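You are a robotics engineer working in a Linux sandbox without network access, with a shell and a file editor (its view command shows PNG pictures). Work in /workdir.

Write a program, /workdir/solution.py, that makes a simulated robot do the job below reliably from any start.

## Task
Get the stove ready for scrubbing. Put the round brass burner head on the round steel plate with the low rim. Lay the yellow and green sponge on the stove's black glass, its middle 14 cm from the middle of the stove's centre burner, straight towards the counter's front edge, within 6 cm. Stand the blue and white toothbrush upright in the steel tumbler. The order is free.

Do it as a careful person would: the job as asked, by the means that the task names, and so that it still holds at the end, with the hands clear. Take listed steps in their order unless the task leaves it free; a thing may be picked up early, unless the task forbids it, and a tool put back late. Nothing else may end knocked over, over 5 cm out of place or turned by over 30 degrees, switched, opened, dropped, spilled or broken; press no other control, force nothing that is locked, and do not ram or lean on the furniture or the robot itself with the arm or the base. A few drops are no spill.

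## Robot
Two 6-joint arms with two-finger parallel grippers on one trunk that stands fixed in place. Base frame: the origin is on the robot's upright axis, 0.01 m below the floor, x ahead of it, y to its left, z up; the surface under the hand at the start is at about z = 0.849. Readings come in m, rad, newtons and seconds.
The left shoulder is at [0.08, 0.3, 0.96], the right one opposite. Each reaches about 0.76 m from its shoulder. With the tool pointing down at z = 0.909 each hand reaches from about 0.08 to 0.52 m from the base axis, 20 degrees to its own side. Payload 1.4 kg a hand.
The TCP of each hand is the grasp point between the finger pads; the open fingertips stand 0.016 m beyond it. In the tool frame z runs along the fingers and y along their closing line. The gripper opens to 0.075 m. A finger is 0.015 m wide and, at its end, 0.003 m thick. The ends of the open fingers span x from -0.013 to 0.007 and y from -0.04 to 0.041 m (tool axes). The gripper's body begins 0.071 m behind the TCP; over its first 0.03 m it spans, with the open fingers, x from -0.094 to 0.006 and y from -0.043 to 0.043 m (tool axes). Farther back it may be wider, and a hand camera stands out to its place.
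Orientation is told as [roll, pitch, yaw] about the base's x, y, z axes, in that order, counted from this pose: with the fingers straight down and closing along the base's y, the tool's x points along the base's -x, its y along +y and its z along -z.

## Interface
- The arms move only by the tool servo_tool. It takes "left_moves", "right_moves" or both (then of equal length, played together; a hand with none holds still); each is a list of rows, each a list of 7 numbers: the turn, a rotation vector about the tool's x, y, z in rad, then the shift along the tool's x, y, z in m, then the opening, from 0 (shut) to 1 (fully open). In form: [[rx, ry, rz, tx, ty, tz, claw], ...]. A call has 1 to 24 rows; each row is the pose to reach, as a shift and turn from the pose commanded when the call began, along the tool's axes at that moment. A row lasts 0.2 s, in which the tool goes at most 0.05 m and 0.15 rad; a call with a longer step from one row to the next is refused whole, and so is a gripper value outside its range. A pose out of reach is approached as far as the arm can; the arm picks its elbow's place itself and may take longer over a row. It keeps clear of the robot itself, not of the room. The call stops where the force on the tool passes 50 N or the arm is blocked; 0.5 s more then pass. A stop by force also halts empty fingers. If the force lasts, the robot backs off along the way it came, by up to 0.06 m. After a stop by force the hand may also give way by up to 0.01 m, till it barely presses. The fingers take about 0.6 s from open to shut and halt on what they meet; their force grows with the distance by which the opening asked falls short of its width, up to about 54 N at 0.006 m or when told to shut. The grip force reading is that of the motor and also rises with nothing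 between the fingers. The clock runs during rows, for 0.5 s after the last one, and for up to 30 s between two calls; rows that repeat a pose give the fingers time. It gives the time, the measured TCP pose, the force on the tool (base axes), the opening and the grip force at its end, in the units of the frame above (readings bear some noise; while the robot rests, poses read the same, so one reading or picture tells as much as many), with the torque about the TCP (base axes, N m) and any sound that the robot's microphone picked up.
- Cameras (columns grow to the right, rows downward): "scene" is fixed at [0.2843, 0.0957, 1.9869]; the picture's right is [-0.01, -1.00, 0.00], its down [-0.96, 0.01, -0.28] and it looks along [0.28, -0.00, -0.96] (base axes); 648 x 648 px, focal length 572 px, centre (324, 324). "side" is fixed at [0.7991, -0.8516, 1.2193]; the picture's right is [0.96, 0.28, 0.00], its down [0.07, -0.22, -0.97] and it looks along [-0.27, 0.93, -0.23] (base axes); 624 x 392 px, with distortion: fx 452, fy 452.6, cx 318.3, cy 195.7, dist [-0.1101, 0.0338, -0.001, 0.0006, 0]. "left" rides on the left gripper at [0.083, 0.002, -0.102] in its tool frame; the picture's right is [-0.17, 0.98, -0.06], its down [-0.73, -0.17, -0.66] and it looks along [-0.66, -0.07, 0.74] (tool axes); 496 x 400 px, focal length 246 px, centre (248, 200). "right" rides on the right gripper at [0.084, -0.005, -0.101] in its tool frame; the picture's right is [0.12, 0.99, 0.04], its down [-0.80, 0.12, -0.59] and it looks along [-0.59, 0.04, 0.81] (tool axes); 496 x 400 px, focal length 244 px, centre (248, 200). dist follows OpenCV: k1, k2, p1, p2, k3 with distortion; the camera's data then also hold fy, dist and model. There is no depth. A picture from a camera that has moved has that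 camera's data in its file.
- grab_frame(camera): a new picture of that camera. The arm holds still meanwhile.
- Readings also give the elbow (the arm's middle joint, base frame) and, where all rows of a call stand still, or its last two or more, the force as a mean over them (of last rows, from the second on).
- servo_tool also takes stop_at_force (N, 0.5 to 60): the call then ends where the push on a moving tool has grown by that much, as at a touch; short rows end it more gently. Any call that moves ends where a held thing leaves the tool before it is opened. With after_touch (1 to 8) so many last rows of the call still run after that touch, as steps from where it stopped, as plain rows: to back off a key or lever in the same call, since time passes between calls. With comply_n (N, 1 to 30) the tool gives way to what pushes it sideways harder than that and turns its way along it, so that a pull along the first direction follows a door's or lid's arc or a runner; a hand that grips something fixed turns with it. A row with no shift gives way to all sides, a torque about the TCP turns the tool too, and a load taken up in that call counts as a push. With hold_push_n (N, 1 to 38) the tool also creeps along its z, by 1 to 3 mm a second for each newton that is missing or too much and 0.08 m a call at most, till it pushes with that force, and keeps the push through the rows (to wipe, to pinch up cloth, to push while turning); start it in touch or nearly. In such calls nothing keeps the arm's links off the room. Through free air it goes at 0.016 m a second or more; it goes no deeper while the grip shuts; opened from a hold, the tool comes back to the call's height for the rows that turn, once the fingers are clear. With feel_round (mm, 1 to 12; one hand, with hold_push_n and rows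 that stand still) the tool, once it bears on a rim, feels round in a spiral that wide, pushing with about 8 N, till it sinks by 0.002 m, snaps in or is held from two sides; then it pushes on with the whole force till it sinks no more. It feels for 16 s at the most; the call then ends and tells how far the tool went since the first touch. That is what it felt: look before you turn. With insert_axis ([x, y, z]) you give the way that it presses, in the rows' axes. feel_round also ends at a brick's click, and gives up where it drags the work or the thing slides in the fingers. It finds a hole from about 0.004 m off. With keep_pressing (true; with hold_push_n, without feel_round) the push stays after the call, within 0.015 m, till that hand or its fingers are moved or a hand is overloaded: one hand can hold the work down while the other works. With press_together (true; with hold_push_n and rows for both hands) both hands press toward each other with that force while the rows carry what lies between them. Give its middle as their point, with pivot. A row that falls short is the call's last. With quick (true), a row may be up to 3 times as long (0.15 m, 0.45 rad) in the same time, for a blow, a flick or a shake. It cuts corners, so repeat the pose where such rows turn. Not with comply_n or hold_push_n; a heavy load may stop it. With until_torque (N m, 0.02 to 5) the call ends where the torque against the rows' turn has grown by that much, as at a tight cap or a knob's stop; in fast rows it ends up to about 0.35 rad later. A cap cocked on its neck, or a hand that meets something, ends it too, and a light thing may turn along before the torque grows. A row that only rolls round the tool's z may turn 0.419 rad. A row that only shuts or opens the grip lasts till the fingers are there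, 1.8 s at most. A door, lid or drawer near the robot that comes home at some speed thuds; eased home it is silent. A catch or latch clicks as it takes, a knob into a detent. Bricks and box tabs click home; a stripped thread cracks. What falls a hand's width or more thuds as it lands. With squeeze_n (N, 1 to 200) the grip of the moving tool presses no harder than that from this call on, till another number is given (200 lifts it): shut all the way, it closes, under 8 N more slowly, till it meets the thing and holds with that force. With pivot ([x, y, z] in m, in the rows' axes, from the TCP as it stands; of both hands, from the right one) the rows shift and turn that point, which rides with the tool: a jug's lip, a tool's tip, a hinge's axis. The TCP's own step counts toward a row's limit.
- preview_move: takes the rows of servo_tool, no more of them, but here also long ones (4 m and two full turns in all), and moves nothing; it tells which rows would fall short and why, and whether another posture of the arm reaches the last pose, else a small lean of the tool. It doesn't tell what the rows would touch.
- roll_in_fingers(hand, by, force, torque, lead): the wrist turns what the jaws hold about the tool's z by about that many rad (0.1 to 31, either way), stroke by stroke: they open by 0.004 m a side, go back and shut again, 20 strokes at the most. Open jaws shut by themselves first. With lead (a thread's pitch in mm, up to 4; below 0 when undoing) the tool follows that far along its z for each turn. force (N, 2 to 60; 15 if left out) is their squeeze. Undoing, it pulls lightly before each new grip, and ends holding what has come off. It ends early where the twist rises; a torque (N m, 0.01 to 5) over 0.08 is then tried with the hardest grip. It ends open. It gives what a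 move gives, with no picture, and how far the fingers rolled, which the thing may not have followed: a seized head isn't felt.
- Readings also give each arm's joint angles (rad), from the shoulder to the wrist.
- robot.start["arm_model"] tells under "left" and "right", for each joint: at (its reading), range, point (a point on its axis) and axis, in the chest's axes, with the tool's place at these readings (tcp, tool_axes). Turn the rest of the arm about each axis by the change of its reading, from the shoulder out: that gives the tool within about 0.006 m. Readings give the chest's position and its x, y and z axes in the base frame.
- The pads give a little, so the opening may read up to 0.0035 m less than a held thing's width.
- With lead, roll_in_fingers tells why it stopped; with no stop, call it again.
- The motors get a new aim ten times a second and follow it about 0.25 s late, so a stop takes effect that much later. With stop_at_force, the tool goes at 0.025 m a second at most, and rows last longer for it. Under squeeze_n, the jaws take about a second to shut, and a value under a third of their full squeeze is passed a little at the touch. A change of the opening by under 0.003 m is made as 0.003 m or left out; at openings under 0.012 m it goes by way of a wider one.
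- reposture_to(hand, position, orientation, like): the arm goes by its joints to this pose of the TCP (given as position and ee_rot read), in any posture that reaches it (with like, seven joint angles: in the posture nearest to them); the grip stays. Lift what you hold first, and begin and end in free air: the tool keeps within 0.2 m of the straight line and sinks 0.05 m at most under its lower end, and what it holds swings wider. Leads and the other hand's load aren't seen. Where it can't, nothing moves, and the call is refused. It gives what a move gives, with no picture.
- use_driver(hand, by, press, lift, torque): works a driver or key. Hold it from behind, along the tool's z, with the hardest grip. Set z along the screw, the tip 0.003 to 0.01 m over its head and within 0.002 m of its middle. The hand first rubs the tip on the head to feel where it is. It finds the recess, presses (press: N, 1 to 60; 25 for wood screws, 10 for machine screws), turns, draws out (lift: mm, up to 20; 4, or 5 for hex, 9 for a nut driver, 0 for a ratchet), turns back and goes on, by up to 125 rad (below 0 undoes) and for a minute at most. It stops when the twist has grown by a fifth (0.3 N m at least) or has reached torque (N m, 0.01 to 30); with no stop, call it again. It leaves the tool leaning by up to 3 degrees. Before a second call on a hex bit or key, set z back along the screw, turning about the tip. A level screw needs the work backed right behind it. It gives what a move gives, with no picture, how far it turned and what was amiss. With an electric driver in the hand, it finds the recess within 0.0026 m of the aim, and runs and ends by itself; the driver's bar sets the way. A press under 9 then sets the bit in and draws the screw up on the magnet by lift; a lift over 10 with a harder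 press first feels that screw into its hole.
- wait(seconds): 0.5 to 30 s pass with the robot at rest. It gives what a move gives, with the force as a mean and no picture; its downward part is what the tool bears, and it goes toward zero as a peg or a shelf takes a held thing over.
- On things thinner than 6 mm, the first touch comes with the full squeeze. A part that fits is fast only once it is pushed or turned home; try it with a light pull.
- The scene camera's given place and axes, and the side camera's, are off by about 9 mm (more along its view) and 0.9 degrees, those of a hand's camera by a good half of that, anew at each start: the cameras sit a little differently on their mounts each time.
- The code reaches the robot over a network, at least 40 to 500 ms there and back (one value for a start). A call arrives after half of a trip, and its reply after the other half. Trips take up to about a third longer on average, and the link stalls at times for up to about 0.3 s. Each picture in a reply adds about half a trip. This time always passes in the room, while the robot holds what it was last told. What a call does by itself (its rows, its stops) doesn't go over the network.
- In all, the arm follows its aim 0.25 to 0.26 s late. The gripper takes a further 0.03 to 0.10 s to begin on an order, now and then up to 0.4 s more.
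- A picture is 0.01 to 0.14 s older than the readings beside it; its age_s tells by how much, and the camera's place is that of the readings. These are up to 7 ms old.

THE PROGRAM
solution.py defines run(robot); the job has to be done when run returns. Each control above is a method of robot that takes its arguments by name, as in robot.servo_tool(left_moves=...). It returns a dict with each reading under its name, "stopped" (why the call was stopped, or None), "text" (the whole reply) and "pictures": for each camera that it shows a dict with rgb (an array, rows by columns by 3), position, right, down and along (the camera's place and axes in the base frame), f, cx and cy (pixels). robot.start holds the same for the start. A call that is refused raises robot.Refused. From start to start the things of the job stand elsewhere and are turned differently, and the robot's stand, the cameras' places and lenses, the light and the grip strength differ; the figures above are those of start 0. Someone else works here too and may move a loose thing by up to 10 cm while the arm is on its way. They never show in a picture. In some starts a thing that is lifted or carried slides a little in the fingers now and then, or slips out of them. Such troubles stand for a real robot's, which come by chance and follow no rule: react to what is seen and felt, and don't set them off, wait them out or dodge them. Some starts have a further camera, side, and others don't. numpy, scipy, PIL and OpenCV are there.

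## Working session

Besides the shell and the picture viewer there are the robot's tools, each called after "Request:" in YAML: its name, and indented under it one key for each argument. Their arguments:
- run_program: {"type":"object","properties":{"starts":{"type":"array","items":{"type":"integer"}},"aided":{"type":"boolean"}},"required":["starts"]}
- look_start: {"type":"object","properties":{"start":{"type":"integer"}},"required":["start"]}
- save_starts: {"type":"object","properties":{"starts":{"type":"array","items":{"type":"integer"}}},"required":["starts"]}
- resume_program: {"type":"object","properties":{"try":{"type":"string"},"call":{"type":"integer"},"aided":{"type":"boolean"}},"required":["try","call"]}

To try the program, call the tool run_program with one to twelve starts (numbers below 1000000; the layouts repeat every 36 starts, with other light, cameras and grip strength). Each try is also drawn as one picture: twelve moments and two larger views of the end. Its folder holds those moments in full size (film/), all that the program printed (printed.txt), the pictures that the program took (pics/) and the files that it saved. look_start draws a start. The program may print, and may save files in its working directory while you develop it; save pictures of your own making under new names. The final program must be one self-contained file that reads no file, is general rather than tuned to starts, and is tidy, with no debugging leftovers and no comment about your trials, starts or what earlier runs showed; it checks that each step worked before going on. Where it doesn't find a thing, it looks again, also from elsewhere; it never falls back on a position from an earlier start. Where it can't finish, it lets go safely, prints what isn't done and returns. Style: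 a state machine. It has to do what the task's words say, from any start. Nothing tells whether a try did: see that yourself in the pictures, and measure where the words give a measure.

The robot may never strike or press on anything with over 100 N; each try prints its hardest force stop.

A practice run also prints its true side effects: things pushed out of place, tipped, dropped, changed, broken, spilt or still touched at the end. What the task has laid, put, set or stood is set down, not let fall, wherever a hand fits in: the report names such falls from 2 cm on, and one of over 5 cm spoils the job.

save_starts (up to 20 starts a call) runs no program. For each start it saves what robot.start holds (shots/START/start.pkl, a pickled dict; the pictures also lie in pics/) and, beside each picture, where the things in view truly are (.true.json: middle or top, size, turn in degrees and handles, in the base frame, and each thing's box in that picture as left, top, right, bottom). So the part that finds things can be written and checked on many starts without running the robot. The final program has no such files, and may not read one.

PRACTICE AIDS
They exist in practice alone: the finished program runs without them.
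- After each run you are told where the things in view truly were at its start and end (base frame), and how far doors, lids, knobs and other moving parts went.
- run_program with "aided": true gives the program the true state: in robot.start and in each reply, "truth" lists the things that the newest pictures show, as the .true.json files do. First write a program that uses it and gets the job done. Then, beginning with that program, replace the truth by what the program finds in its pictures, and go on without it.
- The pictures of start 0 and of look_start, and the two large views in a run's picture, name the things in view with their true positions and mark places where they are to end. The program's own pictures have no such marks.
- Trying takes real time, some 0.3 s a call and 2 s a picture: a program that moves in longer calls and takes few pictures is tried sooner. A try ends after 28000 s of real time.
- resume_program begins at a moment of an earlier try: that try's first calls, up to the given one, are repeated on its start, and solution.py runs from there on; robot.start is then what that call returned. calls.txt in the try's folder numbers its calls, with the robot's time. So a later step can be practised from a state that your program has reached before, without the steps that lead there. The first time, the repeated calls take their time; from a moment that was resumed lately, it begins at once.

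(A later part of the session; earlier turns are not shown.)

```bash
cd /workdir/dev && cat src/40_things.py
```

```text
# The things to move. A thing's pose is that of the middle of its underside; a grip is a pose of the tool in its axes.

class Vessel:
    """A round steel vessel on the counter. Its place is the middle of its foot."""

    def __init__(self, kitchen, radius, rim, floor, least_score):
        self.kitchen, self.radius, self.rim, self.floor, self.least_score = kitchen, radius, rim, floor, least_score
        self.place = self.place_from_above = None
        self.sighted = self.found = False

    def spot(self, picture, near=None, cell=0.002):
        """Its place in this picture, anywhere on the counter or near a point, or None. Where it was, less will do."""
        view = TopView(picture, self.kitchen.counter + self.rim, near, 0.85 if near is None else self.radius + 0.14, cell)
        allowed = self.kitchen.beside_stove(view.points) & (near is None or apart(view.points, near) < 0.125)
        for score, middle in bright_discs(view, self.radius, allowed):
            stained = colour_mask(view.rgb, "brass", 0.3)[apart(view.points, middle) < self.radius].mean() > 0.5
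            expected = self.place is not None and apart(middle, self.place) < 0.015
            if score + 0.2 * expected > self.least_score and not stained:
                return middle - UP * self.rim
        return None

    def find(self, picture):
        """A vessel that is not found still counts as an obstacle where it was."""
        place = self.spot(picture)
        self.found, self.sighted = place is not None, False
        if self.found:
            self.place = self.place_from_above = place

    def seen(self):
        return self.found

    def sight(self, picture):
        """Refines the place from a picture taken close by; tells whether the vessel is in it."""
        place = self.spot(picture, self.place, 0.0012)
        self.sighted = place is not None
        self.place = place if self.sighted else self.place
        return self.sighted

    def follow(self, scene):
        """Tells whether the scene picture shows that the vessel has been moved, and takes its new place."""
        place = None if self.place is None else self.spot(scene, self.place_from_above)
        moved = place is not None and apart(place, self.place_from_above) > 0.008
        if moved:
            self.place, self.place_from_above, self.sighted = place, place, False
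        return moved

    def holds(self, point, margin=0.0):
        return self.place is not None and apart(point, self.place) < self.radius - margin


class Thing:
    relayable = True
    shiny_disc, trust = False, (1.0, 1.0)
    vessel = None
    across, tips_above, weight = 0.002, 0.0, 0.0
    rise = lift = 0.04

    def __init__(self, kitchen):
        self.kitchen, self.pose, self.last_place = kitchen, None, None
        self.empty_places, self.failed_plans = [], []

    def mask(self, rgb):
        return colour_mask(rgb, self.colour)

    def rough_masks(self, view):
        """(doubt, mask) for the ways in which the thing can look from afar."""
        return [(0.0, colour_mask(view.rgb, self.colour))]

    def spot(self, picture):
        """Seeks the thing in the whole picture, on the counter and on the stove; returns its pose or None."""
        kitchen, found, camera = self.kitchen, [(np.inf, None)], origin(picture.pose)
        for floor, allowed in ((0.0, kitchen.beside_stove), (GLASS, kitchen.on_stove)):
            view = TopView(picture, kitchen.counter + floor + self.patch_height)
            for doubt, mask in self.rough_masks(view):
                for misfit, pose in rate_patches(view, mask, self.patch_size, self.shiny_disc):
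                    place = origin(pose)
                    if allowed(place) and apart(place, camera) < 2 * (camera - place)[2]:
                        expected = self.last_place is not None and apart(place, self.last_place) < 0.05
                        refuted = sum(apart(place, each) < 0.02 for each in self.empty_places)
                        found.append((misfit + doubt - 0.2 * expected + 0.2 * refuted, pose))
        misfit, pose = min(found, key=lambda each: each[0])
        return kitchen.resting(pose) if misfit < 0.5 else None

    def find(self, picture):
        self.pose = self.spot(picture)

    def seen(self):
        return self.pose is not None

    def spreads(self, picture):
        """By how much this picture may change x, y, z, the heading and the size."""
        return [0.06, 0.06, 0.004, 0.6, 0.02]

    def aim(self, picture):
        """Refines the pose from a picture taken close by; tells whether the thing is in it."""
        for swing in self.swings:
            def placed(p):
                return shift(p[:3]) @ self.pose @ turn(2, swing + p[3]) @ np.diag([1 + p[4]] * 3 + [1])

            pose, misfit = fit_outline(picture, self.mask(picture.rgb), self.model, placed, self.spreads(picture), self.trust)
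            if misfit < 2.5:
                self.pose = standing(origin(pose), heading_of(pose[:3, 0]))
                return True
        return False

    def facing(self, arm):
        return self.pose

    def opening(self, approach):
        """How wide the fingers must stand to straddle the thing."""
        along, across = np.abs(approach[..., 0, 1]), np.abs(approach[..., 1, 1])
        return np.minimum((self.claw + 0.015 * along) / across, FULL_OPENING)

    def grip(self, x, heading, tilt, skew=0.0, lean=0.0):
        """The tool with its pads on either side of the point x of the thing's long axis.

        The open fingers may stand skewed or leaned sideways: the thing turns square to them as they shut.
        """
        turned = turn(2, heading + skew) @ turn(0, lean) @ pointing(0.0, tilt)
        across, closing, along = (turned[..., :3, k] for k in range(3))
        sunk = np.maximum(-0.006 * across[..., 2], 0.009 * across[..., 2])
        tips = sunk + np.maximum(self.tips_above, np.abs(closing[..., 2]) * (self.opening(turned) / 2 + 0.002))
        depth = np.clip((self.grip_height - tips) / -along[..., 2], 0.003, 0.012)
        place = np.stack(np.broadcast_arrays(x, 0.0, tips), -1) + along * [1, 1, 0] * depth[..., None]
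        return shift(place) @ turned @ shift([0, 0, -FINGERTIPS[0, 2]])

    def laid(self, grip, spots, headings, pitches):
        """Poses of the tool that bring the thing down on the spots, with the tool turned to the headings and pitched."""
        turned = turn(2, headings) @ turn(1, -pitches) @ turn(2, np.pi / 2 - heading_of(grip[:3, 1]))
        corners = carry(turned, self.hull)
        offset = corners.mean(-2) * [1, 1, 0] + UP * corners[..., 2].min(-1)[:, None]
        return shift(spots - offset) @ turned @ grip


class BurnerHead(Thing):
    name, place = "burner head", "on the plate"
    colour, patch_size, patch_height = "brass", (0.069, 0.069), 0.012
    model = hull = np.vstack([circle(*ring) for ring in HEAD_PROFILE])
    balls = np.c_[circle(0.023, 0.012, 8), np.full(8, 0.012)]
    claw, squeeze, widths = FULL_OPENING, 45, (0.058, 0.073)
    relayable, shiny_disc, trust, swings, across = False, True, (0.0, 1.0), [0.0], 0.0008
    rise, grip_height, weight = 0.03, 0.0105, 1.3

    def __init__(self, kitchen):
        super().__init__(kitchen)
        self.vessel = kitchen.plate

    def rough_masks(self, view):
        masks = [colour_mask(view.rgb, "brass", saturation) for saturation in (0.22, 0.32, 0.13, 0.06)]
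        in_glare = self.vessel.holds(view.points)
        return [(0.0, masks[0]), (0.1, masks[1]), (0.05, masks[2] & in_glare), (0.1, masks[3] & in_glare)]

    def facing(self, arm):
        return standing(origin(self.pose), arm.heading_to(origin(self.pose)))

    def holds(self):
        x, heading, tilt = grid([0.0], [0.0], np.radians(np.arange(0, 84, 3)))
        return (x, heading, tilt), (tilt - 0.35) ** 2

    def slants(self):
        skew, lean = grid([0.0, -0.3, 0.3, -0.7, 0.7, -1.4, 1.4], [0.0])
        return (skew, lean), 2 * np.abs(skew)

    def targets(self, arm, grip):
        plate = self.vessel.place
        offsets = np.vstack([np.zeros(3), circle(0.02, count=8), circle(0.04, count=8)])
        index, heading, pitch = grid(np.arange(len(offsets)), np.arange(-1.2, 1.3, 0.3), np.radians(np.arange(-32, 25, 4)))
        poses = self.laid(grip, plate + offsets[index] + UP * self.vessel.floor, arm.heading_to(plate) + heading, pitch)
        return poses, (pitch / 0.4) ** 2 + 0.5 * heading ** 2 + (np.linalg.norm(offsets[index], axis=1) / 0.04) ** 2

    def done(self):
        return self.seen() and self.vessel.holds(origin(self.pose), 0.048)


class Sponge(Thing):
    name, place = "sponge", "on the glass before the centre burner"
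    colour, patch_size, patch_height = "green", (SPONGE_LENGTH, SPONGE_WIDTH), SPONGE_HEIGHT
    model = np.vstack([circle(radius, z, 12) + [x, y, 0] for x in (-0.039, 0.039) for y in (-0.024, 0.024)
                       for radius, z in ((0.003, 0.0), (0.006, 0.003), (0.006, SPONGE_HEIGHT - 0.002), (0.004, SPONGE_HEIGHT))])
    hull = np.array(list(itertools.product((-0.045, 0.045), (-0.03, 0.03), (0.0, SPONGE_HEIGHT))))
    balls = np.array([[x, y, 0.016, 0.017] for x in (-0.03, 0.0, 0.03) for y in (-0.015, 0.015)])
    claw, squeeze, widths = FULL_OPENING, 6, (0.015, 0.068)
    swings, trust = [0.0, 1.0, -1.0], (1.0, 0.3)
    tips_above, grip_height = 0.008, 0.02

    def mask(self, rgb):
        layers = vivid_mask(rgb, "green", 0.35) | vivid_mask(rgb, "yellow", 0.6)
        return cv2.morphologyEx(layers.astype(np.uint8), cv2.MORPH_CLOSE, np.ones((7, 7))) > 0

    def spreads(self, picture):
        """A view that skims the sponge's top tells little but how far to the side it lies."""
        skimming = unit(local(self.pose, origin(picture.pose)) - UP * SPONGE_HEIGHT)[2] < 0.5
        self.trust = (0.1, 0.1) if skimming else (1.0, 0.3)
        return [0.002, 0.002, 0.002, 0.008, 0.03] if skimming else super().spreads(picture)

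    def rough_masks(self, view):
        head = self.kitchen.head
        free = apart(view.points, origin(head.pose)) > 0.045 if head.seen() else True
        return [(0.0, colour_mask(view.rgb, "green")), (0.1, vivid_mask(view.rgb, "green", 0.5)),
                (0.25, colour_mask(view.rgb, "yellow", 0.3, 110) & free)]

    def holds(self):
        back, heading, tilt = grid([0.004, 0.014, 0.024], [0.0, np.pi], np.radians([0, 12, 22, 30, 36, 41, 45, 48, 54, 60]))
        return (-back * np.cos(heading), heading, tilt), 0.6 * (back / 0.024) ** 2

    def slants(self):
        skew, lean = grid([0.0, -0.12, 0.12, -0.24, 0.24], [0.0, -0.1, 0.1, -0.2, 0.2, -0.28, 0.28])
        return (skew, lean), 40 * skew ** 2 + 40 * lean ** 2

    def targets(self, arm, grip):
        goal = self.kitchen.sponge_goal()
        short, heading, pitch = grid([0.02, 0.026, 0.032, 0.038], np.arange(-0.6, 0.7, 0.2), np.radians(np.arange(0, 29, 2)))
        poses = self.laid(grip, goal - np.outer(short, level(arm.heading_to(goal))), arm.heading_to(goal) + heading, pitch)
        free = (self.kitchen.distances(carry(poses @ inverse(grip), self.balls[:, :3]), self)[1] > 0.017).all(-1)
        return poses, np.where(free, 1.5 * (pitch / 0.4) ** 2 + heading ** 2 + ((short - 0.018) / 0.014) ** 2, np.inf)

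    def done(self):
        return self.seen() and apart(origin(self.pose), self.kitchen.sponge_goal()) < 0.052


class Toothbrush(Thing):
    name, place = "toothbrush", "upright in the tumbler"
    colour, patch_size, patch_height = "blue", (0.068, 0.015), BRUSH_AXIS
    model = np.vstack([circle(radius, x, 16)[:, ::-1] * [1, 1, 0.7] + UP * BRUSH_AXIS for x, radius in BLUE_PROFILE])
    balls = np.array([[x, 0.0, 0.008, 0.008] for x in np.linspace(-0.088, 0.088, 11)])
    claw, squeeze, widths = 0.03, 7, (0.0025, 0.02)
    swings = [0.0, 1.0, -1.0]
    rise, lift, grip_height = 0.03, 0.12, BRUSH_AXIS

    def __init__(self, kitchen):
        super().__init__(kitchen)
        self.vessel, self.evidence, self.upright = kitchen.tumbler, 0.0, False

    def mask(self, rgb):
        return vivid_mask(rgb, "blue", 0.3)

    def find(self, picture):
        """The brush lies somewhere, or else it stands upright if its blue handle shows in the tumbler's mouth."""
        tumbler, inside = self.vessel, 0.0
        if tumbler.seen():
            view = TopView(picture, self.kitchen.counter + tumbler.rim, tumbler.place, tumbler.radius, 0.001)
            inside = (colour_mask(view.rgb, "blue", 0.15, 25) & view.valid & tumbler.holds(view.points, 0.003)).sum()
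            picture.hide(tumbler.place + circle(tumbler.radius + 0.004, tumbler.rim))
        self.pose, self.evidence = self.spot(picture), 0.0
        self.upright = self.pose is None and inside > 25
        if self.pose is not None:
            self.pose = self.pose @ shift([-BLUE_MIDDLE, 0, 0])
            self.orient(picture, 0.5)

    def seen(self):
        return self.upright or self.pose is not None

    def shifted(self, picture, tool, grip):
        """Whether the picture shows that the brush has swung or slid a good way between the pads."""
        def placed(p):
            return tool @ shift(p[:3]) @ turn(1, p[3]) @ inverse(grip)

        pose, misfit = fit_outline(picture, self.mask(picture.rgb), self.model, placed, [0.006, 0.002, 0.004, 0.15], self.trust)
        change = inverse(tool) @ pose @ grip if misfit < 2.5 else np.eye(4)
        return abs(rotation_of(change)[1]) > 0.24 or abs(change[0, 3]) > 0.012

    def handle_shows(self, picture, pose):
        """Whether the blue handle of the brush in this pose is in plain view."""
        x, y = np.meshgrid(np.linspace(-0.065, -0.02, 16), np.linspace(-0.015, 0.015, 11))
        rgb, valid = picture.sample(carry(pose, np.stack([x, y, np.full_like(x, BRUSH_AXIS)], -1)))
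        return (colour_mask(rgb, "blue", 0.3) & valid).any(0).mean() > 0.4

    def orient(self, picture, weight):
        self.evidence += weight * bristle_evidence(picture, self.pose)
        if self.evidence >= 0:
            return False
        self.evidence *= -1
        self.pose = self.pose @ standing([2 * BLUE_MIDDLE, 0, 0], np.pi)
        return True

    def aim(self, picture):
        return super().aim(picture) and (not self.orient(picture, 1.0) or super().aim(picture))

    def holds(self):
        x, heading, tilt = grid([0.015, -0.015, 0.035, -0.055], [0.0, np.pi], np.radians([-16, -8, 0, 10, 20, 30, 38, 45]))
        return (x, heading, tilt), 2 * tilt ** 2 + 30 * np.abs(x - 0.015)

    def slants(self):
        skew, lean = grid([0.0, -0.2, 0.2, -0.45, 0.45, -0.7, 0.7, -0.95, 0.95], [0.0, -0.08, 0.08, -0.16, 0.16, -0.28, 0.28])
        return (skew, lean), 6 * skew ** 2 + 160 * lean ** 2

    def targets(self, arm, grip):
        tumbler = self.vessel
        heading, lean = grid(np.arange(-1.5, 1.6, 0.25), np.radians([6, 11]))
        foot = standing(tumbler.place + UP * tumbler.floor, arm.heading_to(tumbler.place) + heading)
        foot = foot @ shift(np.outer(0.025 - tumbler.rim * np.tan(lean), [1, 0, 0]))
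        poses = foot @ turn(1, lean - np.pi / 2) @ shift([BRUSH_LENGTH / 2, 0, -BRUSH_AXIS]) @ grip
        return poses, heading ** 2 + ((lean - 0.1) / 0.1) ** 2

    def done(self):
        return self.upright
```

```bash
cd /workdir/dev && cat src/50_kitchen.py
```

```text
# The kitchen, and planning in it

class Kitchen:
    """What is known of the room: the counter's height and edge, the stove, the vessels and the things."""

    def __init__(self, arms):
        self.arms = arms
        self.counter = COUNTER_HEIGHT
        self.stove = self.edge = None
        self.plate = Vessel(self, radius=0.125, rim=0.026, floor=0.003, least_score=0.45)
        self.tumbler = Vessel(self, radius=0.037, rim=0.092, floor=0.004, least_score=0.6)
        self.vessels = self.plate, self.tumbler
        self.head, self.sponge, self.brush = self.things = BurnerHead(self), Sponge(self), Toothbrush(self)

    def from_stove(self, points):
        return box_distance(local(self.stove, points)[..., :2], [STOVE_FRONT, -STOVE_SIDE], [STOVE_BACK, STOVE_SIDE])

    def on_stove(self, points):
        return self.from_stove(points) < 0

    def beside_stove(self, points):
        inward, sideways, _ = np.moveaxis(local(self.edge, points), -1, 0)
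        return (inward > -0.01) & (inward < 0.55) & (np.abs(sideways) < 0.9) & ~self.on_stove(points)

    def bare(self, points, margin=0.03):
        """Where there is only the counter's stone, with this much room round it."""
        bare = (local(self.edge, points)[..., 0] > margin) & (self.from_stove(points) > margin + 0.04)
        for vessel in self.vessels:
            bare &= np.logical_not(vessel.holds(points, -margin))
        return bare

    def resting(self, pose):
        """The pose let down or raised on to the surface at its place."""
        place = origin(pose)
        floor = self.counter + GLASS * self.on_stove(place) + self.plate.floor * self.plate.holds(place)
        return shift(UP * (floor - place[2])) @ pose

    def sponge_goal(self):
        return origin(self.stove) - self.edge[:3, 0] * SPONGE_DISTANCE + UP * GLASS

    def distances(self, points, without):
        """From each point to the surfaces that things lie on, and to everything else but one thing."""
        stove = local(self.stove, points)
        surfaces = np.minimum(box_distance(local(self.edge, points), [-0.02, -3, -1], [3, 3, 0]),
                              box_distance(stove, [STOVE_FRONT, -STOVE_SIDE, -1], [STOVE_BACK, STOVE_SIDE, GLASS]))
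        others = [box_distance(stove, [KNOB_FRONT, -0.09, 0.036], [0, 0.09, 0.083]),
                  box_distance(stove, [-0.05, -STOVE_SIDE, -1], [1, STOVE_SIDE, GLASS + 0.045]),
                  box_distance(points, [-0.08, -0.39, 0], [0.18, 0.39, 0.895]),
                  post_distance(points, np.array([-0.05, 0, 0]), 0.04, 3)]
        others += [post_distance(stove, np.array([-BURNER_SETBACK, side * BURNER_SPAN / 2, 0]), 0.045, GLASS + 0.02) for side in (-1, 1)]
        plate, tumbler = self.vessels
        if plate.place is not None:
            surfaces = np.minimum(surfaces, post_distance(points, plate.place, plate.radius, plate.floor))
            over_rim = np.maximum(points[..., 2] - self.counter - plate.rim, 0)
            others.append(np.hypot(apart(points, plate.place) - plate.radius, over_rim) - 0.003)
        if tumbler.place is not None:
            others.append(post_distance(points, tumbler.place, tumbler.radius + 0.002, tumbler.rim))
            if self.brush.pose is None and without is not self.brush:
                others.append(post_distance(points, tumbler.place, 0.075, BRUSH_LENGTH))
        for thing in self.things:
            if thing is not without and thing.pose is not None:
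                middles, radii = thing.balls[:, :3], thing.balls[:, 3:]
                others.append(box_distance(local(thing.pose, points), (middles - radii).min(0), (middles + radii).max(0)))
        return surfaces, np.min(others, 0)

    def clearance(self, arm, postures, opening, thing=None, grip=None, touching=False):
        """The least room round the arm in each posture.

        The thing doesn't count as an obstacle; with a grip it rides in the hand. Touching fingers may be on a surface.
        """
        middles, radii = arm.balls(postures, opening)
        shoulder, elbow, _, _, tool = arm.kinematics.chain(postures)
        hand = len(radii) - 5
        own = np.minimum(rod_distance(middles, shoulder, elbow), post_distance(middles, arm.kinematics.base, 0.01, 0.0)) - 0.045
        room = (own - radii)[..., :hand].min(-1)
        if grip is not None:
            middles = np.concatenate([middles, carry(tool @ inverse(grip), thing.balls[:, :3])], -2)
            radii = np.concatenate([radii, thing.balls[:, 3]])
        surfaces, others = self.distances(middles, thing)
        surfaces[..., :2 * len(arm.FINGER)] += 0.03 * touching
        other = next(each for each in self.arms if each is not arm)
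        *joints, _, other_tool = other.kinematics.chain(other.posture)
        joints += [origin(other_tool), origin(other_tool @ other.mount)]
        for a, b, radius in zip(joints, joints[1:], (0.05, 0.06, 0.1, 0.03)):
            others = np.minimum(others, rod_distance(middles, a, b) - radius)
        return np.minimum(room, (np.minimum(surfaces, others) - radii).min(-1))

    def strain(self, arm, poses, opening, thing=None, touching=False, wanted=0.025):
        """For each pose of the tool: 0 if easy, more near a joint's limit or an obstacle, infinite if impossible."""
        postures = arm.kinematics.posture(poses)
        margin = arm.leeway(poses)
        possible = margin.min(-1) > 0.06
        strain = np.full(possible.shape, np.inf)
        if possible.any():
            chosen = postures[possible], np.broadcast_to(opening, possible.shape)[possible]
            parts = zip(*(np.array_split(each, len(each) // 2000 + 1) for each in chosen))
            room = np.concatenate([self.clearance(arm, *part, thing, None, touching) for part in parts])
            tight = np.where(room > wanted - 0.022, 4 * (np.maximum(wanted - room, 0) / 0.022) ** 2, np.inf)
            strain[possible] = tight + ((np.maximum(0.25 - margin[possible], 0) / 0.2) ** 2).sum(-1)
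        return strain

    def visit_strain(self, arm, thing, poses, rise, opening=None):
        """The strain of coming down on each of the poses from this far above it."""
        opening = np.broadcast_to(thing.claw if opening is None else opening, poses.shape[:-2])
        strain = self.strain(arm, poses, opening, thing, True)
        possible = np.isfinite(strain)
        strain[possible] += 0.5 * self.strain(arm, shift(UP * rise) @ poses[possible], opening[possible], thing, True)
        return strain

    def best_target(self, arm, thing, grip):
        """(cost, pose of the tool) for setting the thing down in its place."""
        poses, costs = thing.targets(arm, grip)
        costs = costs + self.visit_strain(arm, thing, poses, thing.lift)
        return costs.min(), poses[costs.argmin()]

    def stopovers(self, thing):
        """Poses on the free counter, before the stove or near the thing, in which it could be laid to be taken anew."""
        here = local(self.edge, origin(thing.pose))[1]
        along = np.arange(min(here - 0.02, -STOVE_SIDE - 0.22), max(here + 0.02, STOVE_SIDE), 0.04)
        inward, sideways, heading = grid([0.08, 0.12, 0.16, 0.2], along, np.arange(12) * np.pi / 6)
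        poses = self.edge @ standing(np.c_[inward, sideways, 0 * inward], heading)
        points = carry(poses, thing.balls[:, :3])
        return poses[self.bare(points, 0.04).all(-1) & (self.distances(points, thing)[1].min(-1) > 0.04)]

    def pick_costs(self, arm, thing, approaches, grips):
        """The strain of each approach, counting the room that the thing needs to turn square to the fingers."""
        poses = thing.facing(arm) @ approaches
        room = self.distances(carry(poses @ inverse(grips)[:, None], thing.balls[:, :3]), thing)[1] - thing.balls[:, 3]
        lost = min(0.02, room[0, 0].min()) - room.min(-1)
        failures = sum(np.linalg.norm(approaches - plan.approach, axis=(-2, -1)) < 0.25 for plan in thing.failed_plans if plan.arm is arm)
        return self.visit_strain(arm, thing, poses, thing.rise, thing.opening(approaches)) + (np.maximum(lost, 0) / 0.008) ** 2 + 0.25 * failures ** 2

    def plan(self, thing, favoured):
        """The cheapest way to bring the thing to its place, or first to a stopover; None if there is none."""
        (holds, hold_costs), (slants, slant_costs) = thing.holds(), thing.slants()
        grips, approaches = thing.grip(*holds), thing.grip(*(each[:, None] for each in holds), *slants)
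        picks, best_approaches, finals, plans = {}, {}, {}, []
        for arm in self.arms:
            costs = self.pick_costs(arm, thing, approaches, grips) + slant_costs
            picks[arm], best_approaches[arm] = hold_costs + costs.min(1), approaches[np.arange(len(grips)), costs.argmin(1)]
            finals[arm] = np.array([self.best_target(arm, thing, grip)[0] if thing.relayable or pick < picks[arm].min() + 2 else np.inf
                                    for grip, pick in zip(grips, picks[arm])])
            hold = np.argmin(picks[arm] + finals[arm])
            plans.append(Plan(picks[arm][hold] + finals[arm][hold], arm, best_approaches[arm][hold], grips[hold], None))
        least = min((final + hold_costs).min() for final in finals.values())
        stopovers = self.stopovers(thing) if thing.relayable and min(plan.cost for plan in plans) > least + STOPOVER_COST else []
        if len(stopovers):
            def visits(arm, costs):
                strain, useful = np.full((len(stopovers), len(grips)), np.inf), costs < costs.min() + 3
                strain[:, useful] = self.visit_strain(arm, thing, stopovers[:, None] @ grips[useful], thing.rise)
                return strain + costs

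            onward = np.min([visits(arm, hold_costs + finals[arm]).min(1) for arm in self.arms], 0)
            onward += STOPOVER_COST + 3 * apart(origin(stopovers), origin(thing.pose))
            for arm in self.arms:
                costs = visits(arm, picks[arm]) + onward[:, None]
                stop, hold = np.unravel_index(costs.argmin(), costs.shape)
                plans.append(Plan(costs.min(), arm, best_approaches[arm][hold], grips[hold], stopovers[stop] @ grips[hold]))
        best = min(plans, key=lambda plan: plan.cost - 0.5 * (plan.arm is favoured))
        return best if np.isfinite(best.cost) else None

    def viewpoint(self, arm, point, tool, distance):
        """A pose, turned much like this one of the tool, whose camera has the point before the fingers; or None."""
        heading = arm.heading_to(point)
        swing, lean, nearer = grid([0.0, -0.4, 0.4], np.arange(-0.45, 1.0, 0.15), [0.0, 0.02, -0.03, -0.07, -0.12])
        turned = turn(2, heading + swing) @ turn(1, -lean) @ turn(2, -heading) @ shift(-origin(tool)) @ tool
        poses = shift(point) @ turned @ shift(-origin(arm.mount) - np.outer(distance - nearer, [-0.35, 0.0, 0.94]))
        costs = 0.5 * self.strain(arm, poses, arm.opening, wanted=0.04) + 3 * np.abs(swing) + 2 * np.abs(lean) + 12 * np.abs(nearer)
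        return poses[costs.argmin()] if np.isfinite(costs.min()) else None

    def path(self, arm, goal, thing=None, grip=None):
        """Postures that lead to this pose with room to spare; a carried thing stays low over the counter."""
        ends = [arm.posture, arm.kinematics.posture(goal)]
        at_ends = self.clearance(arm, np.array(ends), arm.opening, thing, grip)

        def judge(starts, stops):
            postures = np.linspace(starts, stops, 25, axis=1)
            room = self.clearance(arm, postures, arm.opening, thing, grip)
            places = origin(arm.kinematics.pose(postures))
            length = np.linalg.norm(np.diff(places, axis=1), axis=-1).sum(1) + 0.08 * np.abs(stops - starts).max(1)
            risk = 20 * (np.maximum(0.04 - room, 0) / 0.04) ** 2
            if grip is not None:
                risk += 60 * np.maximum(0.07 - local(self.edge, places)[..., 0], 0)
            possible = room.min(1) > min(0.012, at_ends.min() - 0.002)
            return np.where(possible, 0.02 + length * (1 + risk.mean(1)), np.inf), room.min(1), risk.mean(1)

        _, room, risk = judge(ends[0][None], ends[1][None])
        if room[0] > min(0.035, at_ends.min() - 0.001) and (risk[0] < 0.3 or np.abs(ends[0] - ends[1]).max() < 0.3):
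            return ends[1:]
        nodes = list(ends)
        for share in (0.0, 0.35, 0.65, 1.0):
            posture = ends[0] + (ends[1] - ends[0]) * share
            pose = arm.kinematics.pose(posture)
            for out, up in ((0, 0.04), (0, 0.09), (0, 0.16), (0, 0.24), (-0.06, 0.02), (-0.12, 0.06), (0.07, 0.05)):
                leaned = turn(2, posture[0]) @ turn(1, -np.arange(0, 0.9, 0.1)) @ turn(2, -posture[0]) @ shift(-origin(pose)) @ pose
                poses = shift(origin(pose) + level(posture[0]) * out + UP * up) @ leaned
                possible = np.isfinite(self.strain(arm, poses, arm.opening, thing))
                nodes += list(arm.kinematics.posture(poses[possible][:1]))
        nodes, pairs = np.array(nodes), np.triu_indices(len(nodes), 1)
        graph = np.zeros((len(nodes), len(nodes)))
        graph[pairs] = judge(nodes[pairs[0]], nodes[pairs[1]])[0]
        costs, following = dijkstra(graph, directed=False, indices=1, return_predecessors=True)
        if np.isinf(costs[0]):
            raise Setback(f"the {arm.hand} arm has no clear way")
        route = [following[0]]
        while route[-1] != 1:
            route.append(following[route[-1]])
        return list(nodes[route])


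Plan = namedtuple("Plan", "cost arm approach grip stopover")
STOPOVER_COST = 2.5
```

```bash
cd /workdir/dev && cat src/60_job.py
```

```text
# The job

class Job:
    """The state machine. Each state is a method that returns the next state; a Setback leads to recover."""

    TRIES, SETBACKS, STEPS = 12, 8, 400

    def __init__(self, robot):
        self.robot = robot
        self.arms = [Arm(robot, "left"), Arm(robot, "right")]
        self.kitchen = Kitchen(self.arms)
        self.thing = self.plan = self.arm = self.grip = self.taken_at = self.target = None
        self.tries, self.setbacks, self.given_up = Counter(), Counter(), set()

    def run(self):
        state = self.raise_hands
        for _ in range(self.STEPS):
            try:
                state = state()
            except (Setback, self.robot.Refused) as setback:
                print("Setback:", setback)
                self.setbacks[self.thing] += 1
                state = self.recover if self.setbacks[self.thing] < self.SETBACKS + 4 else None
            if state is None:
                break
        self.let_go()
        self.report()

    # States

    def raise_hands(self):
        """Both hands go straight up, leaning no more than the wrists need."""
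        for arm in self.arms:
            heading, start, waypoints = arm.posture[0], arm.pose, []
            leaned = turn(2, heading) @ turn(1, -np.arange(0, 1.3, 0.02)) @ turn(2, -heading) @ shift(-origin(start)) @ start
            for height in np.linspace(start[2, 3], max(start[2, 3], COUNTER_HEIGHT + 0.22), 7)[1:]:
                postures = arm.kinematics.posture(shift([*origin(start)[:2], height]) @ leaned)
                waypoints.append(postures[np.argmax((postures[:, 3] < 1.45) & (postures[:, 2] > 0.6))])
            arm.follow(waypoints)
            arm.command_known = False
            arm.restate_command()
        return self.map_room

    def map_room(self):
        for swing in (0.0, 0.0, 0.6, 1.2):
            if swing:
                for arm in self.arms:
                    arm.follow([arm.kinematics.posture(self.rest_pose(arm, swing))])
            if self.find_fixtures(self.scene()):
                return self.survey
        print("The stove or the counter's edge is not to be seen.")
        return None

    def survey(self):
        """With the arms out of the way, finds everything anew from above."""
        for arm in self.arms:
            self.park(arm)
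            arm.kinematics = arm.kinematics_with(arm.offsets)
        picture = self.scene()
        for each in (*self.kitchen.vessels, *self.kitchen.things):
            each.find(picture)
        return self.decide

    def decide(self):
        for self.thing in self.kitchen.things:
            if self.tries[self.thing] >= self.TRIES or self.setbacks[self.thing] >= self.SETBACKS:
                self.given_up.add(self.thing)
            if self.thing not in self.given_up and not self.thing.done():
                return self.search if self.missing() else self.choose
        return None

    def search(self):
        """Looks again for what is missing: from above, then by hand where it was last and along the counter."""
        kitchen, thing = self.kitchen, self.thing
        self.find_missing(self.scene())
        spots = carry(kitchen.edge, np.array([[x, y, 0.0] for y in np.arange(-0.8, 0.5, 0.16) for x in (0.12, 0.32)]))
        spots = [origin(kitchen.resting(shift(spot))) for spot in spots]
        views = [(arm, spot) for arm in self.arms for spot in spots if apart(spot, arm.kinematics.base) < 0.7]
        if thing.last_place is not None:
            views.insert(0, (self.nearest_arm(thing.last_place), thing.last_place))
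        for arm, spot in views:
            if not self.missing():
                return self.decide
            self.take_arm(arm)
            pose = kitchen.viewpoint(arm, spot, pointing(arm.heading_to(spot), 0.1), 0.3)
            if pose is not None:
                self.go(arm, pose)
                self.find_missing(arm.look())
        if self.missing():
            print(f"The {thing.name} or its place is not to be found.")
            self.given_up.add(thing)
        return self.decide

    def choose(self):
        """Plans with which arm and grip the thing is taken, and whether it needs a stopover."""
        self.tries[self.thing] += 1
        if self.tries[self.thing] > self.TRIES:
            return self.decide
        self.thing.last_place = origin(self.thing.pose)
        self.plan = self.kitchen.plan(self.thing, self.arm)
        arm = self.plan.arm if self.plan else self.nearest_arm(origin(self.thing.pose))
        if arm is not self.arm:
            self.take_arm(arm)
            return self.survey
        if self.plan is None:
            raise Setback(f"no grip brings the {self.thing.name} to its place")
        return self.approach

    def approach(self):
        """Takes a close look; if things aren't where they were thought to be, the plan is made again."""
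        arm, thing = self.arm, self.thing
        believed, middle = thing.facing(arm), carry(thing.pose, thing.model).mean(0)
        arm.set_claw(FULL_OPENING)
        self.sight_tumbler()
        views = [(believed @ self.plan.approach, 0.19), (pointing(arm.heading_to(middle), 0.1), 0.24)]
        for tool, distance in views if self.plan.approach[2, 2] < -0.85 or self.kitchen.on_stove(middle) else views[::-1]:
            if thing.aim(self.view(middle, tool, distance)):
                self.anchor(origin(believed))
                change = inverse(believed) @ thing.facing(arm)
                changed = np.linalg.norm(origin(change)) > 0.014 or np.linalg.norm(rotation_of(change)) > 0.12
                return self.choose if self.vessels_moved() or changed or self.plan_outdated() else self.align
        thing.empty_places.append(middle)
        raise Setback(f"the {thing.name} is not where it was seen")

    def align(self):
        """Hovers over the thing until the picture shows it squarely under the fingers."""
        arm, thing = self.arm, self.thing
        arm.set_claw(thing.opening(self.plan.approach))
        for _ in range(6):
            believed = self.hover()
            if np.abs(arm.kinematics.posture(believed) - arm.posture).max() > 0.08:
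                self.go(arm, believed, thing)
            arm.settle(believed, thing.across)
            if not thing.aim(arm.look()):
                raise self.failure(f"the {thing.name} is gone from under the hand")
            if np.linalg.norm(origin(believed) - origin(self.hover())) > 0.018 or self.plan_outdated():
                return self.choose
            miss = inverse(arm.pose) @ self.hover()
            if abs(miss[1, 3]) < 1.5 * thing.across and np.linalg.norm(origin(miss)) < 0.007 and np.linalg.norm(rotation_of(miss)) < 0.06:
                return self.grasp
        raise self.failure(f"the hand doesn't come to rest over the {thing.name}")

    def grasp(self):
        arm, thing = self.arm, self.thing
        wanted = thing.facing(arm) @ self.plan.approach
        opening = arm.claw
        lifting = abs(wanted[2, 1]) * (opening - np.mean(thing.widths)) / 2
        if arm.touch_down(wanted, 0.009, -0.002 if thing.tips_above else 0.012, 0.008, lifting) > 0.009:
            raise self.failure(f"the fingers don't get down beside the {thing.name}")
        self.taken_at = arm.pose
        arm.shut(thing.squeeze)
        if not thing.widths[0] < arm.opening < thing.widths[1]:
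            arm.set_claw(min(opening, arm.opening + 0.02))
            raise self.failure(f"the fingers missed the {thing.name}")
        off = inverse(wanted) @ shift(UP * (wanted[2, 3] - arm.pose[2, 3])) @ arm.pose
        self.grip = self.plan.grip @ motion(rotation_of(off) * [0, 1, 0], origin(off) * [1, 0, 1])
        arm.load = thing.weight
        self.rise(arm, thing.rise, 0.3)
        self.check_hold()
        return self.transport

    def transport(self):
        """Carries the thing over its place, and on if that has been moved meanwhile."""
        arm, thing = self.arm, self.thing
        if self.inserting():
            self.sight_tumbler()
        self.go(arm, self.over_target(), thing)
        self.check_hold()
        if self.inserting() and self.setbacks[thing] < 4 and thing.shifted(arm.look(), arm.pose, self.grip):
            self.plan = self.plan._replace(stopover=self.taken_at)
            raise Setback("the toothbrush has shifted in the fingers")
        if self.vessels_moved():
            self.tries[thing] += 1
            if self.tries[thing] <= self.TRIES + 2:
                return self.transport
        return self.set_down

    def set_down(self):
        arm, thing = self.arm, self.thing
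        inserting = self.inserting()
        arm.settle(self.over_target(), 0.003)
        if arm.touch_down(self.target, 0.016, 0.016, 0.002 if inserting else 0.0055) > 0.03:
            raise Setback(f"the {thing.name} meets something on its way down")
        if inserting and thing.handle_shows(arm.look(), arm.pose @ inverse(self.grip)):
            self.rise(arm, thing.lift, 0.5)
            raise Setback("the toothbrush has gone down beside the tumbler")
        thing.pose, thing.last_place = None, origin(arm.pose @ inverse(self.grip))
        self.grip, arm.load = None, 0.0
        arm.set_claw(thing.claw, rows=3)
        if inserting:
            self.back_away(arm)
        else:
            self.rise(arm, thing.rise + 0.015, 0.4)
        return self.survey

    def recover(self):
        """Gets the hand into free air. A thing that it still holds goes on to its place, or at last back."""
        if self.kitchen.stove is None:
            return self.raise_hands
        arm = self.arm
        if self.grip is not None:
            arm.play([arm.command] * 6)
            if arm.opening < self.thing.widths[0]:
                self.thing.last_place = origin(self.kitchen.resting(arm.pose))
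                self.grip, arm.load = None, 0.0
        if arm is not None:
            with contextlib.suppress(Setback):
                self.rise(arm, 0.04, 0.5)
        for each in self.arms:
            each.restate_command()
        if self.grip is None:
            return self.survey
        self.vessels_moved()
        self.kitchen.tumbler.sighted = False
        if self.setbacks[self.thing] % 3 == 0 or self.setbacks[self.thing] >= self.SETBACKS:
            self.plan = self.plan._replace(stopover=self.taken_at)
        return self.transport

    def let_go(self):
        """Sets down what is still held, right where it is, and takes the hands away."""
        try:
            if self.grip is not None:
                self.arm.touch_down(self.arm.pose, 0.0, self.arm.pose[2, 3] - self.kitchen.counter)
                self.grip, self.arm.load = None, 0.0
                self.arm.set_claw(self.thing.claw, rows=3)
                self.rise(self.arm, 0.05, 0.4)
            for arm in self.arms if self.kitchen.stove is not None else []:
                self.park(arm)
        except (Setback, self.robot.Refused) as setback:
            print("The hands are not clear:", setback)

    def failure(self, reason):
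        """A setback that speaks against the planned grip."""
        self.thing.failed_plans.append(self.plan)
        return Setback(reason)

    def report(self):
        for thing in self.kitchen.things:
            print(f"The {thing.name} is {'' if thing.done() else 'NOT '}{thing.place}.")

    # Seeing

    def scene(self):
        shot = self.robot.grab_frame(camera="scene")["pictures"]["scene"]
        picture = Picture(shot, camera_pose(shot) @ (self.arm or self.arms[0]).scene_fix)
        for arm in self.arms:
            arm.hide_in(picture)
        return picture

    def find_fixtures(self, picture):
        stove = find_stove(picture, self.kitchen.counter)
        edge = None if stove is None else find_counter_edge(picture, stove)
        if edge is not None:
            self.kitchen.stove, self.kitchen.edge = stove, edge
        return edge is not None

    def missing(self):
        return [each for each in (self.thing.vessel, self.thing) if each is not None and not each.seen()]

    def find_missing(self, picture):
        for each in self.missing():
            each.find(picture)

    def vessels_moved(self):
        picture = self.scene()
        return any([vessel.follow(picture) for vessel in self.kitchen.vessels])

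    def view(self, point, tool, distance):
        pose = self.kitchen.viewpoint(self.arm, point, tool, distance)
        if pose is None:
            raise Setback(f"the {self.arm.hand} hand can't get a view")
        self.go(self.arm, pose)
        return self.arm.look()

    def anchor(self, place):
        """Far out over the stove the arm's readings err the most: a thing that has not moved there corrects them."""
        offset = origin(self.thing.pose) - place
        if self.kitchen.on_stove(place) and 0.008 < np.linalg.norm(offset) < 0.03:
            pose = self.thing.spot(self.scene())
            if pose is None or apart(origin(pose), place) < 0.006:
                self.arm.kinematics = Kinematics(self.arm.kinematics.base - 0.8 * offset)
                self.thing.pose = shift(-0.8 * offset) @ self.thing.pose

    def sight_tumbler(self):
        tumbler = self.kitchen.tumbler
        if self.thing.vessel is not tumbler or tumbler.sighted:
            return
        for swing, distance in ((0.0, 0.22), (0.5, 0.27)):
            tool = pointing(self.arm.heading_to(tumbler.place) + swing, 0.2)
            if tumbler.sight(self.view(tumbler.place + UP * tumbler.rim, tool, distance)):
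                return
        raise Setback("the tumbler is not where it was seen")

    def check_hold(self):
        if self.arm.opening < self.thing.widths[0]:
            raise Setback(f"the {self.thing.name} slipped out")

    def take_arm(self, arm):
        """From here on this arm works, and places count as it reads them."""
        if arm is self.arm:
            return
        for each in self.arms:
            self.park(each)
        before, self.arm = self.arm, arm
        scene = self.scene()
        if not arm.calibrated:
            try:
                self.calibrate(arm, scene)
            except Setback:
                self.arm = before
                raise
        self.kitchen.counter = arm.counter
        self.find_fixtures(scene)

    def calibrate(self, arm, scene):
        """Finds the arm's joint offsets, its camera's mount and the counter's height, and ties the scene picture in."""
        kitchen = self.kitchen
        arm.set_claw(FULL_OPENING)
        inward = heading_of(kitchen.edge[:3, 0])
        for swing, tilt in ((0.0, 1.0), (0.3, 0.9), (-0.3, 1.1)):
            self.go(arm, shift(arm.kinematics.base + level(inward + swing) * 0.4 + UP * 0.16) @ pointing(inward + swing, tilt))
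            picture = arm.look()
            tips = find_fingertips(picture, picture.project(FINGERTIPS, arm.mount))
            if tips is not None:
                break
        pictures, readings = [], []
        for pose in self.calibration_poses(arm):
            self.go(arm, pose)
            pictures.append(arm.look())
            readings.append(arm.reading)
        matches = speckle_matches(pictures, kitchen.counter, kitchen.bare)
        if tips is None or len(matches) < 5:
            raise Setback(f"the {arm.hand} camera shows too little to be calibrated")
        readings = np.array(readings)

        def misfits(p):
            mount = arm.told_mount @ motion(p[6:9], p[9:12])
            cameras = arm.kinematics_with(p[:6]).pose(readings + p[:6]) @ mount
            rows = [(picture.project(picture.on_plane(a, COUNTER_HEIGHT + p[12], cameras[i]), cameras[j]) - b) / 4 for i, j, a, b in matches]
            rows.append((picture.project(FINGERTIPS, mount) - tips) / 0.5)
            return np.concatenate([row.ravel() for row in rows])

        fit = robust_fit(misfits, [0.01] * 3 + [0.04] * 3 + [0.007] * 3 + [0.004] * 3 + [0.02])
        arm.offsets, arm.mount, arm.calibrated = fit[:6], arm.told_mount @ motion(fit[6:9], fit[9:12]), True
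        arm.kinematics, arm.counter = arm.kinematics_with(arm.offsets), COUNTER_HEIGHT + fit[12]
        for picture, reading in zip(pictures, readings):
            picture.pose = arm.kinematics.pose(reading + arm.offsets) @ arm.mount
        ties = speckle_ties(scene, pictures, arm.counter, kitchen.bare)
        if ties:
            points, pixels = map(np.array, zip(*ties))
            fit = robust_fit(lambda p: (scene.project(points, scene.pose @ motion(p[:3], p[3:])) - pixels).ravel() / 4, [0.012] * 3 + [0.008, 0.008, 0.015])
            arm.scene_fix = motion(fit[:3], fit[3:])
            scene.pose = scene.pose @ arm.scene_fix

    def calibration_poses(self, arm):
        """Shifted, rolled and tilted views of the widest bare part of the counter in easy reach."""
        kitchen, best = self.kitchen, (-np.inf, [])
        out, side, up, swing, tilt = np.array([[0.05, 0.0, 0.19, 0.0, 0.5], [0.0, 0.05, 0.16, 0.0, 0.2], [0.0, 0.02, 0.14, -0.7, 0.1], [0.0, 0.0, 0.11, 0.0, 0.05],
                                               [0.0, -0.02, 0.14, 0.7, 0.1], [0.0, -0.05, 0.16, 0.0, 0.2], [-0.04, 0.0, 0.17, 0.0, 0.15]]).T
        for reach, heading in itertools.product((0.34, 0.38, 0.42, 0.45), heading_of(kitchen.edge[:3, 0]) + np.arange(-0.9, 1.0, 0.15)):
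            spot = standing([*(arm.kinematics.base + level(heading) * reach)[:2], kitchen.counter], heading)
            poses = spot @ shift(np.c_[out, side, up]) @ pointing(swing, tilt)
            poses = poses[np.isfinite(kitchen.strain(arm, poses, FULL_OPENING, wanted=0.06))]
            seen = carry(spot, np.array([[x, y, 0.0] for x in np.linspace(-0.05, 0.15, 9) for y in np.linspace(-0.15, 0.15, 9)]))
            score = kitchen.bare(seen).mean() + 0.15 * len(poses) - 0.3 * apart(origin(spot), origin(kitchen.stove))
            best = max(best, (score, poses), key=lambda each: each[0])
        return best[1]

    # Moving

    def nearest_arm(self, point):
        return min(self.arms, key=lambda arm: apart(arm.kinematics.base, point) - 0.1 * (arm is self.arm))

    def go(self, arm, pose, thing=None):
        grip = self.grip if arm is self.arm else None
        arm.follow(self.kitchen.path(arm, pose, thing if grip is None else self.thing, grip), 1.0 if grip is None else 0.7)

    def slide(self, arm, way, pace):
        """Straight along the way, drawing back as far as the reach demands."""
        back = np.outer(np.arange(0, 0.08, 0.004), -level(arm.posture[0]))
        waypoints = []
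        for share in (0.25, 0.5, 0.75, 1.0):
            poses = shift(back + way * share) @ arm.pose
            waypoints += list(arm.kinematics.posture(poses[arm.leeway(poses).min(1) > 0.01][:1]))
        if waypoints:
            arm.follow(waypoints, pace)

    def rise(self, arm, height, pace):
        self.slide(arm, UP * height, pace)

    def back_away(self, arm):
        self.slide(arm, -0.1 * arm.pose[:3, 2] + UP * 0.02, 0.5)

    def rest_pose(self, arm, swing):
        heading = swing * np.sign(arm.kinematics.base[1])
        return shift(arm.kinematics.base + level(heading) * 0.27 + UP * 0.1) @ pointing(heading, 0.3)

    def park(self, arm):
        """Folds the arm and swings it to its own side until it is off the counter."""
        poses = [self.rest_pose(arm, swing) for swing in np.arange(-0.2, 1.5, 0.1)]
        pose = min(poses, key=lambda each: max(local(self.kitchen.edge, origin(each))[0], -0.18))
        if np.linalg.norm(origin(pose) - origin(arm.pose)) > 0.04:
            self.go(arm, pose)

    def plan_outdated(self):
        """Whether the planned grip has become much harder, now that the thing's place is better known."""
        pose = self.thing.facing(self.arm) @ self.plan.approach
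        return self.kitchen.visit_strain(self.arm, self.thing, pose[None], self.thing.rise, self.thing.opening(self.plan.approach))[0] > self.plan.cost + 1

    def inserting(self):
        return self.thing is self.kitchen.brush and self.plan.stopover is None

    def hover(self):
        return shift(UP * self.thing.rise) @ self.thing.facing(self.arm) @ self.plan.approach

    def over_target(self):
        """Chooses the tool's pose for setting the thing down; returns the pose above it."""
        if self.plan.stopover is not None:
            self.target = self.plan.stopover
            return shift(UP * self.thing.rise) @ self.target
        cost, self.target = self.kitchen.best_target(self.arm, self.thing, self.grip)
        if np.isinf(cost):
            raise Setback(f"the place of the {self.thing.name} can't be reached with this grip")
        return shift(UP * self.thing.lift) @ self.target


def run(robot):
    Job(robot).run()
```

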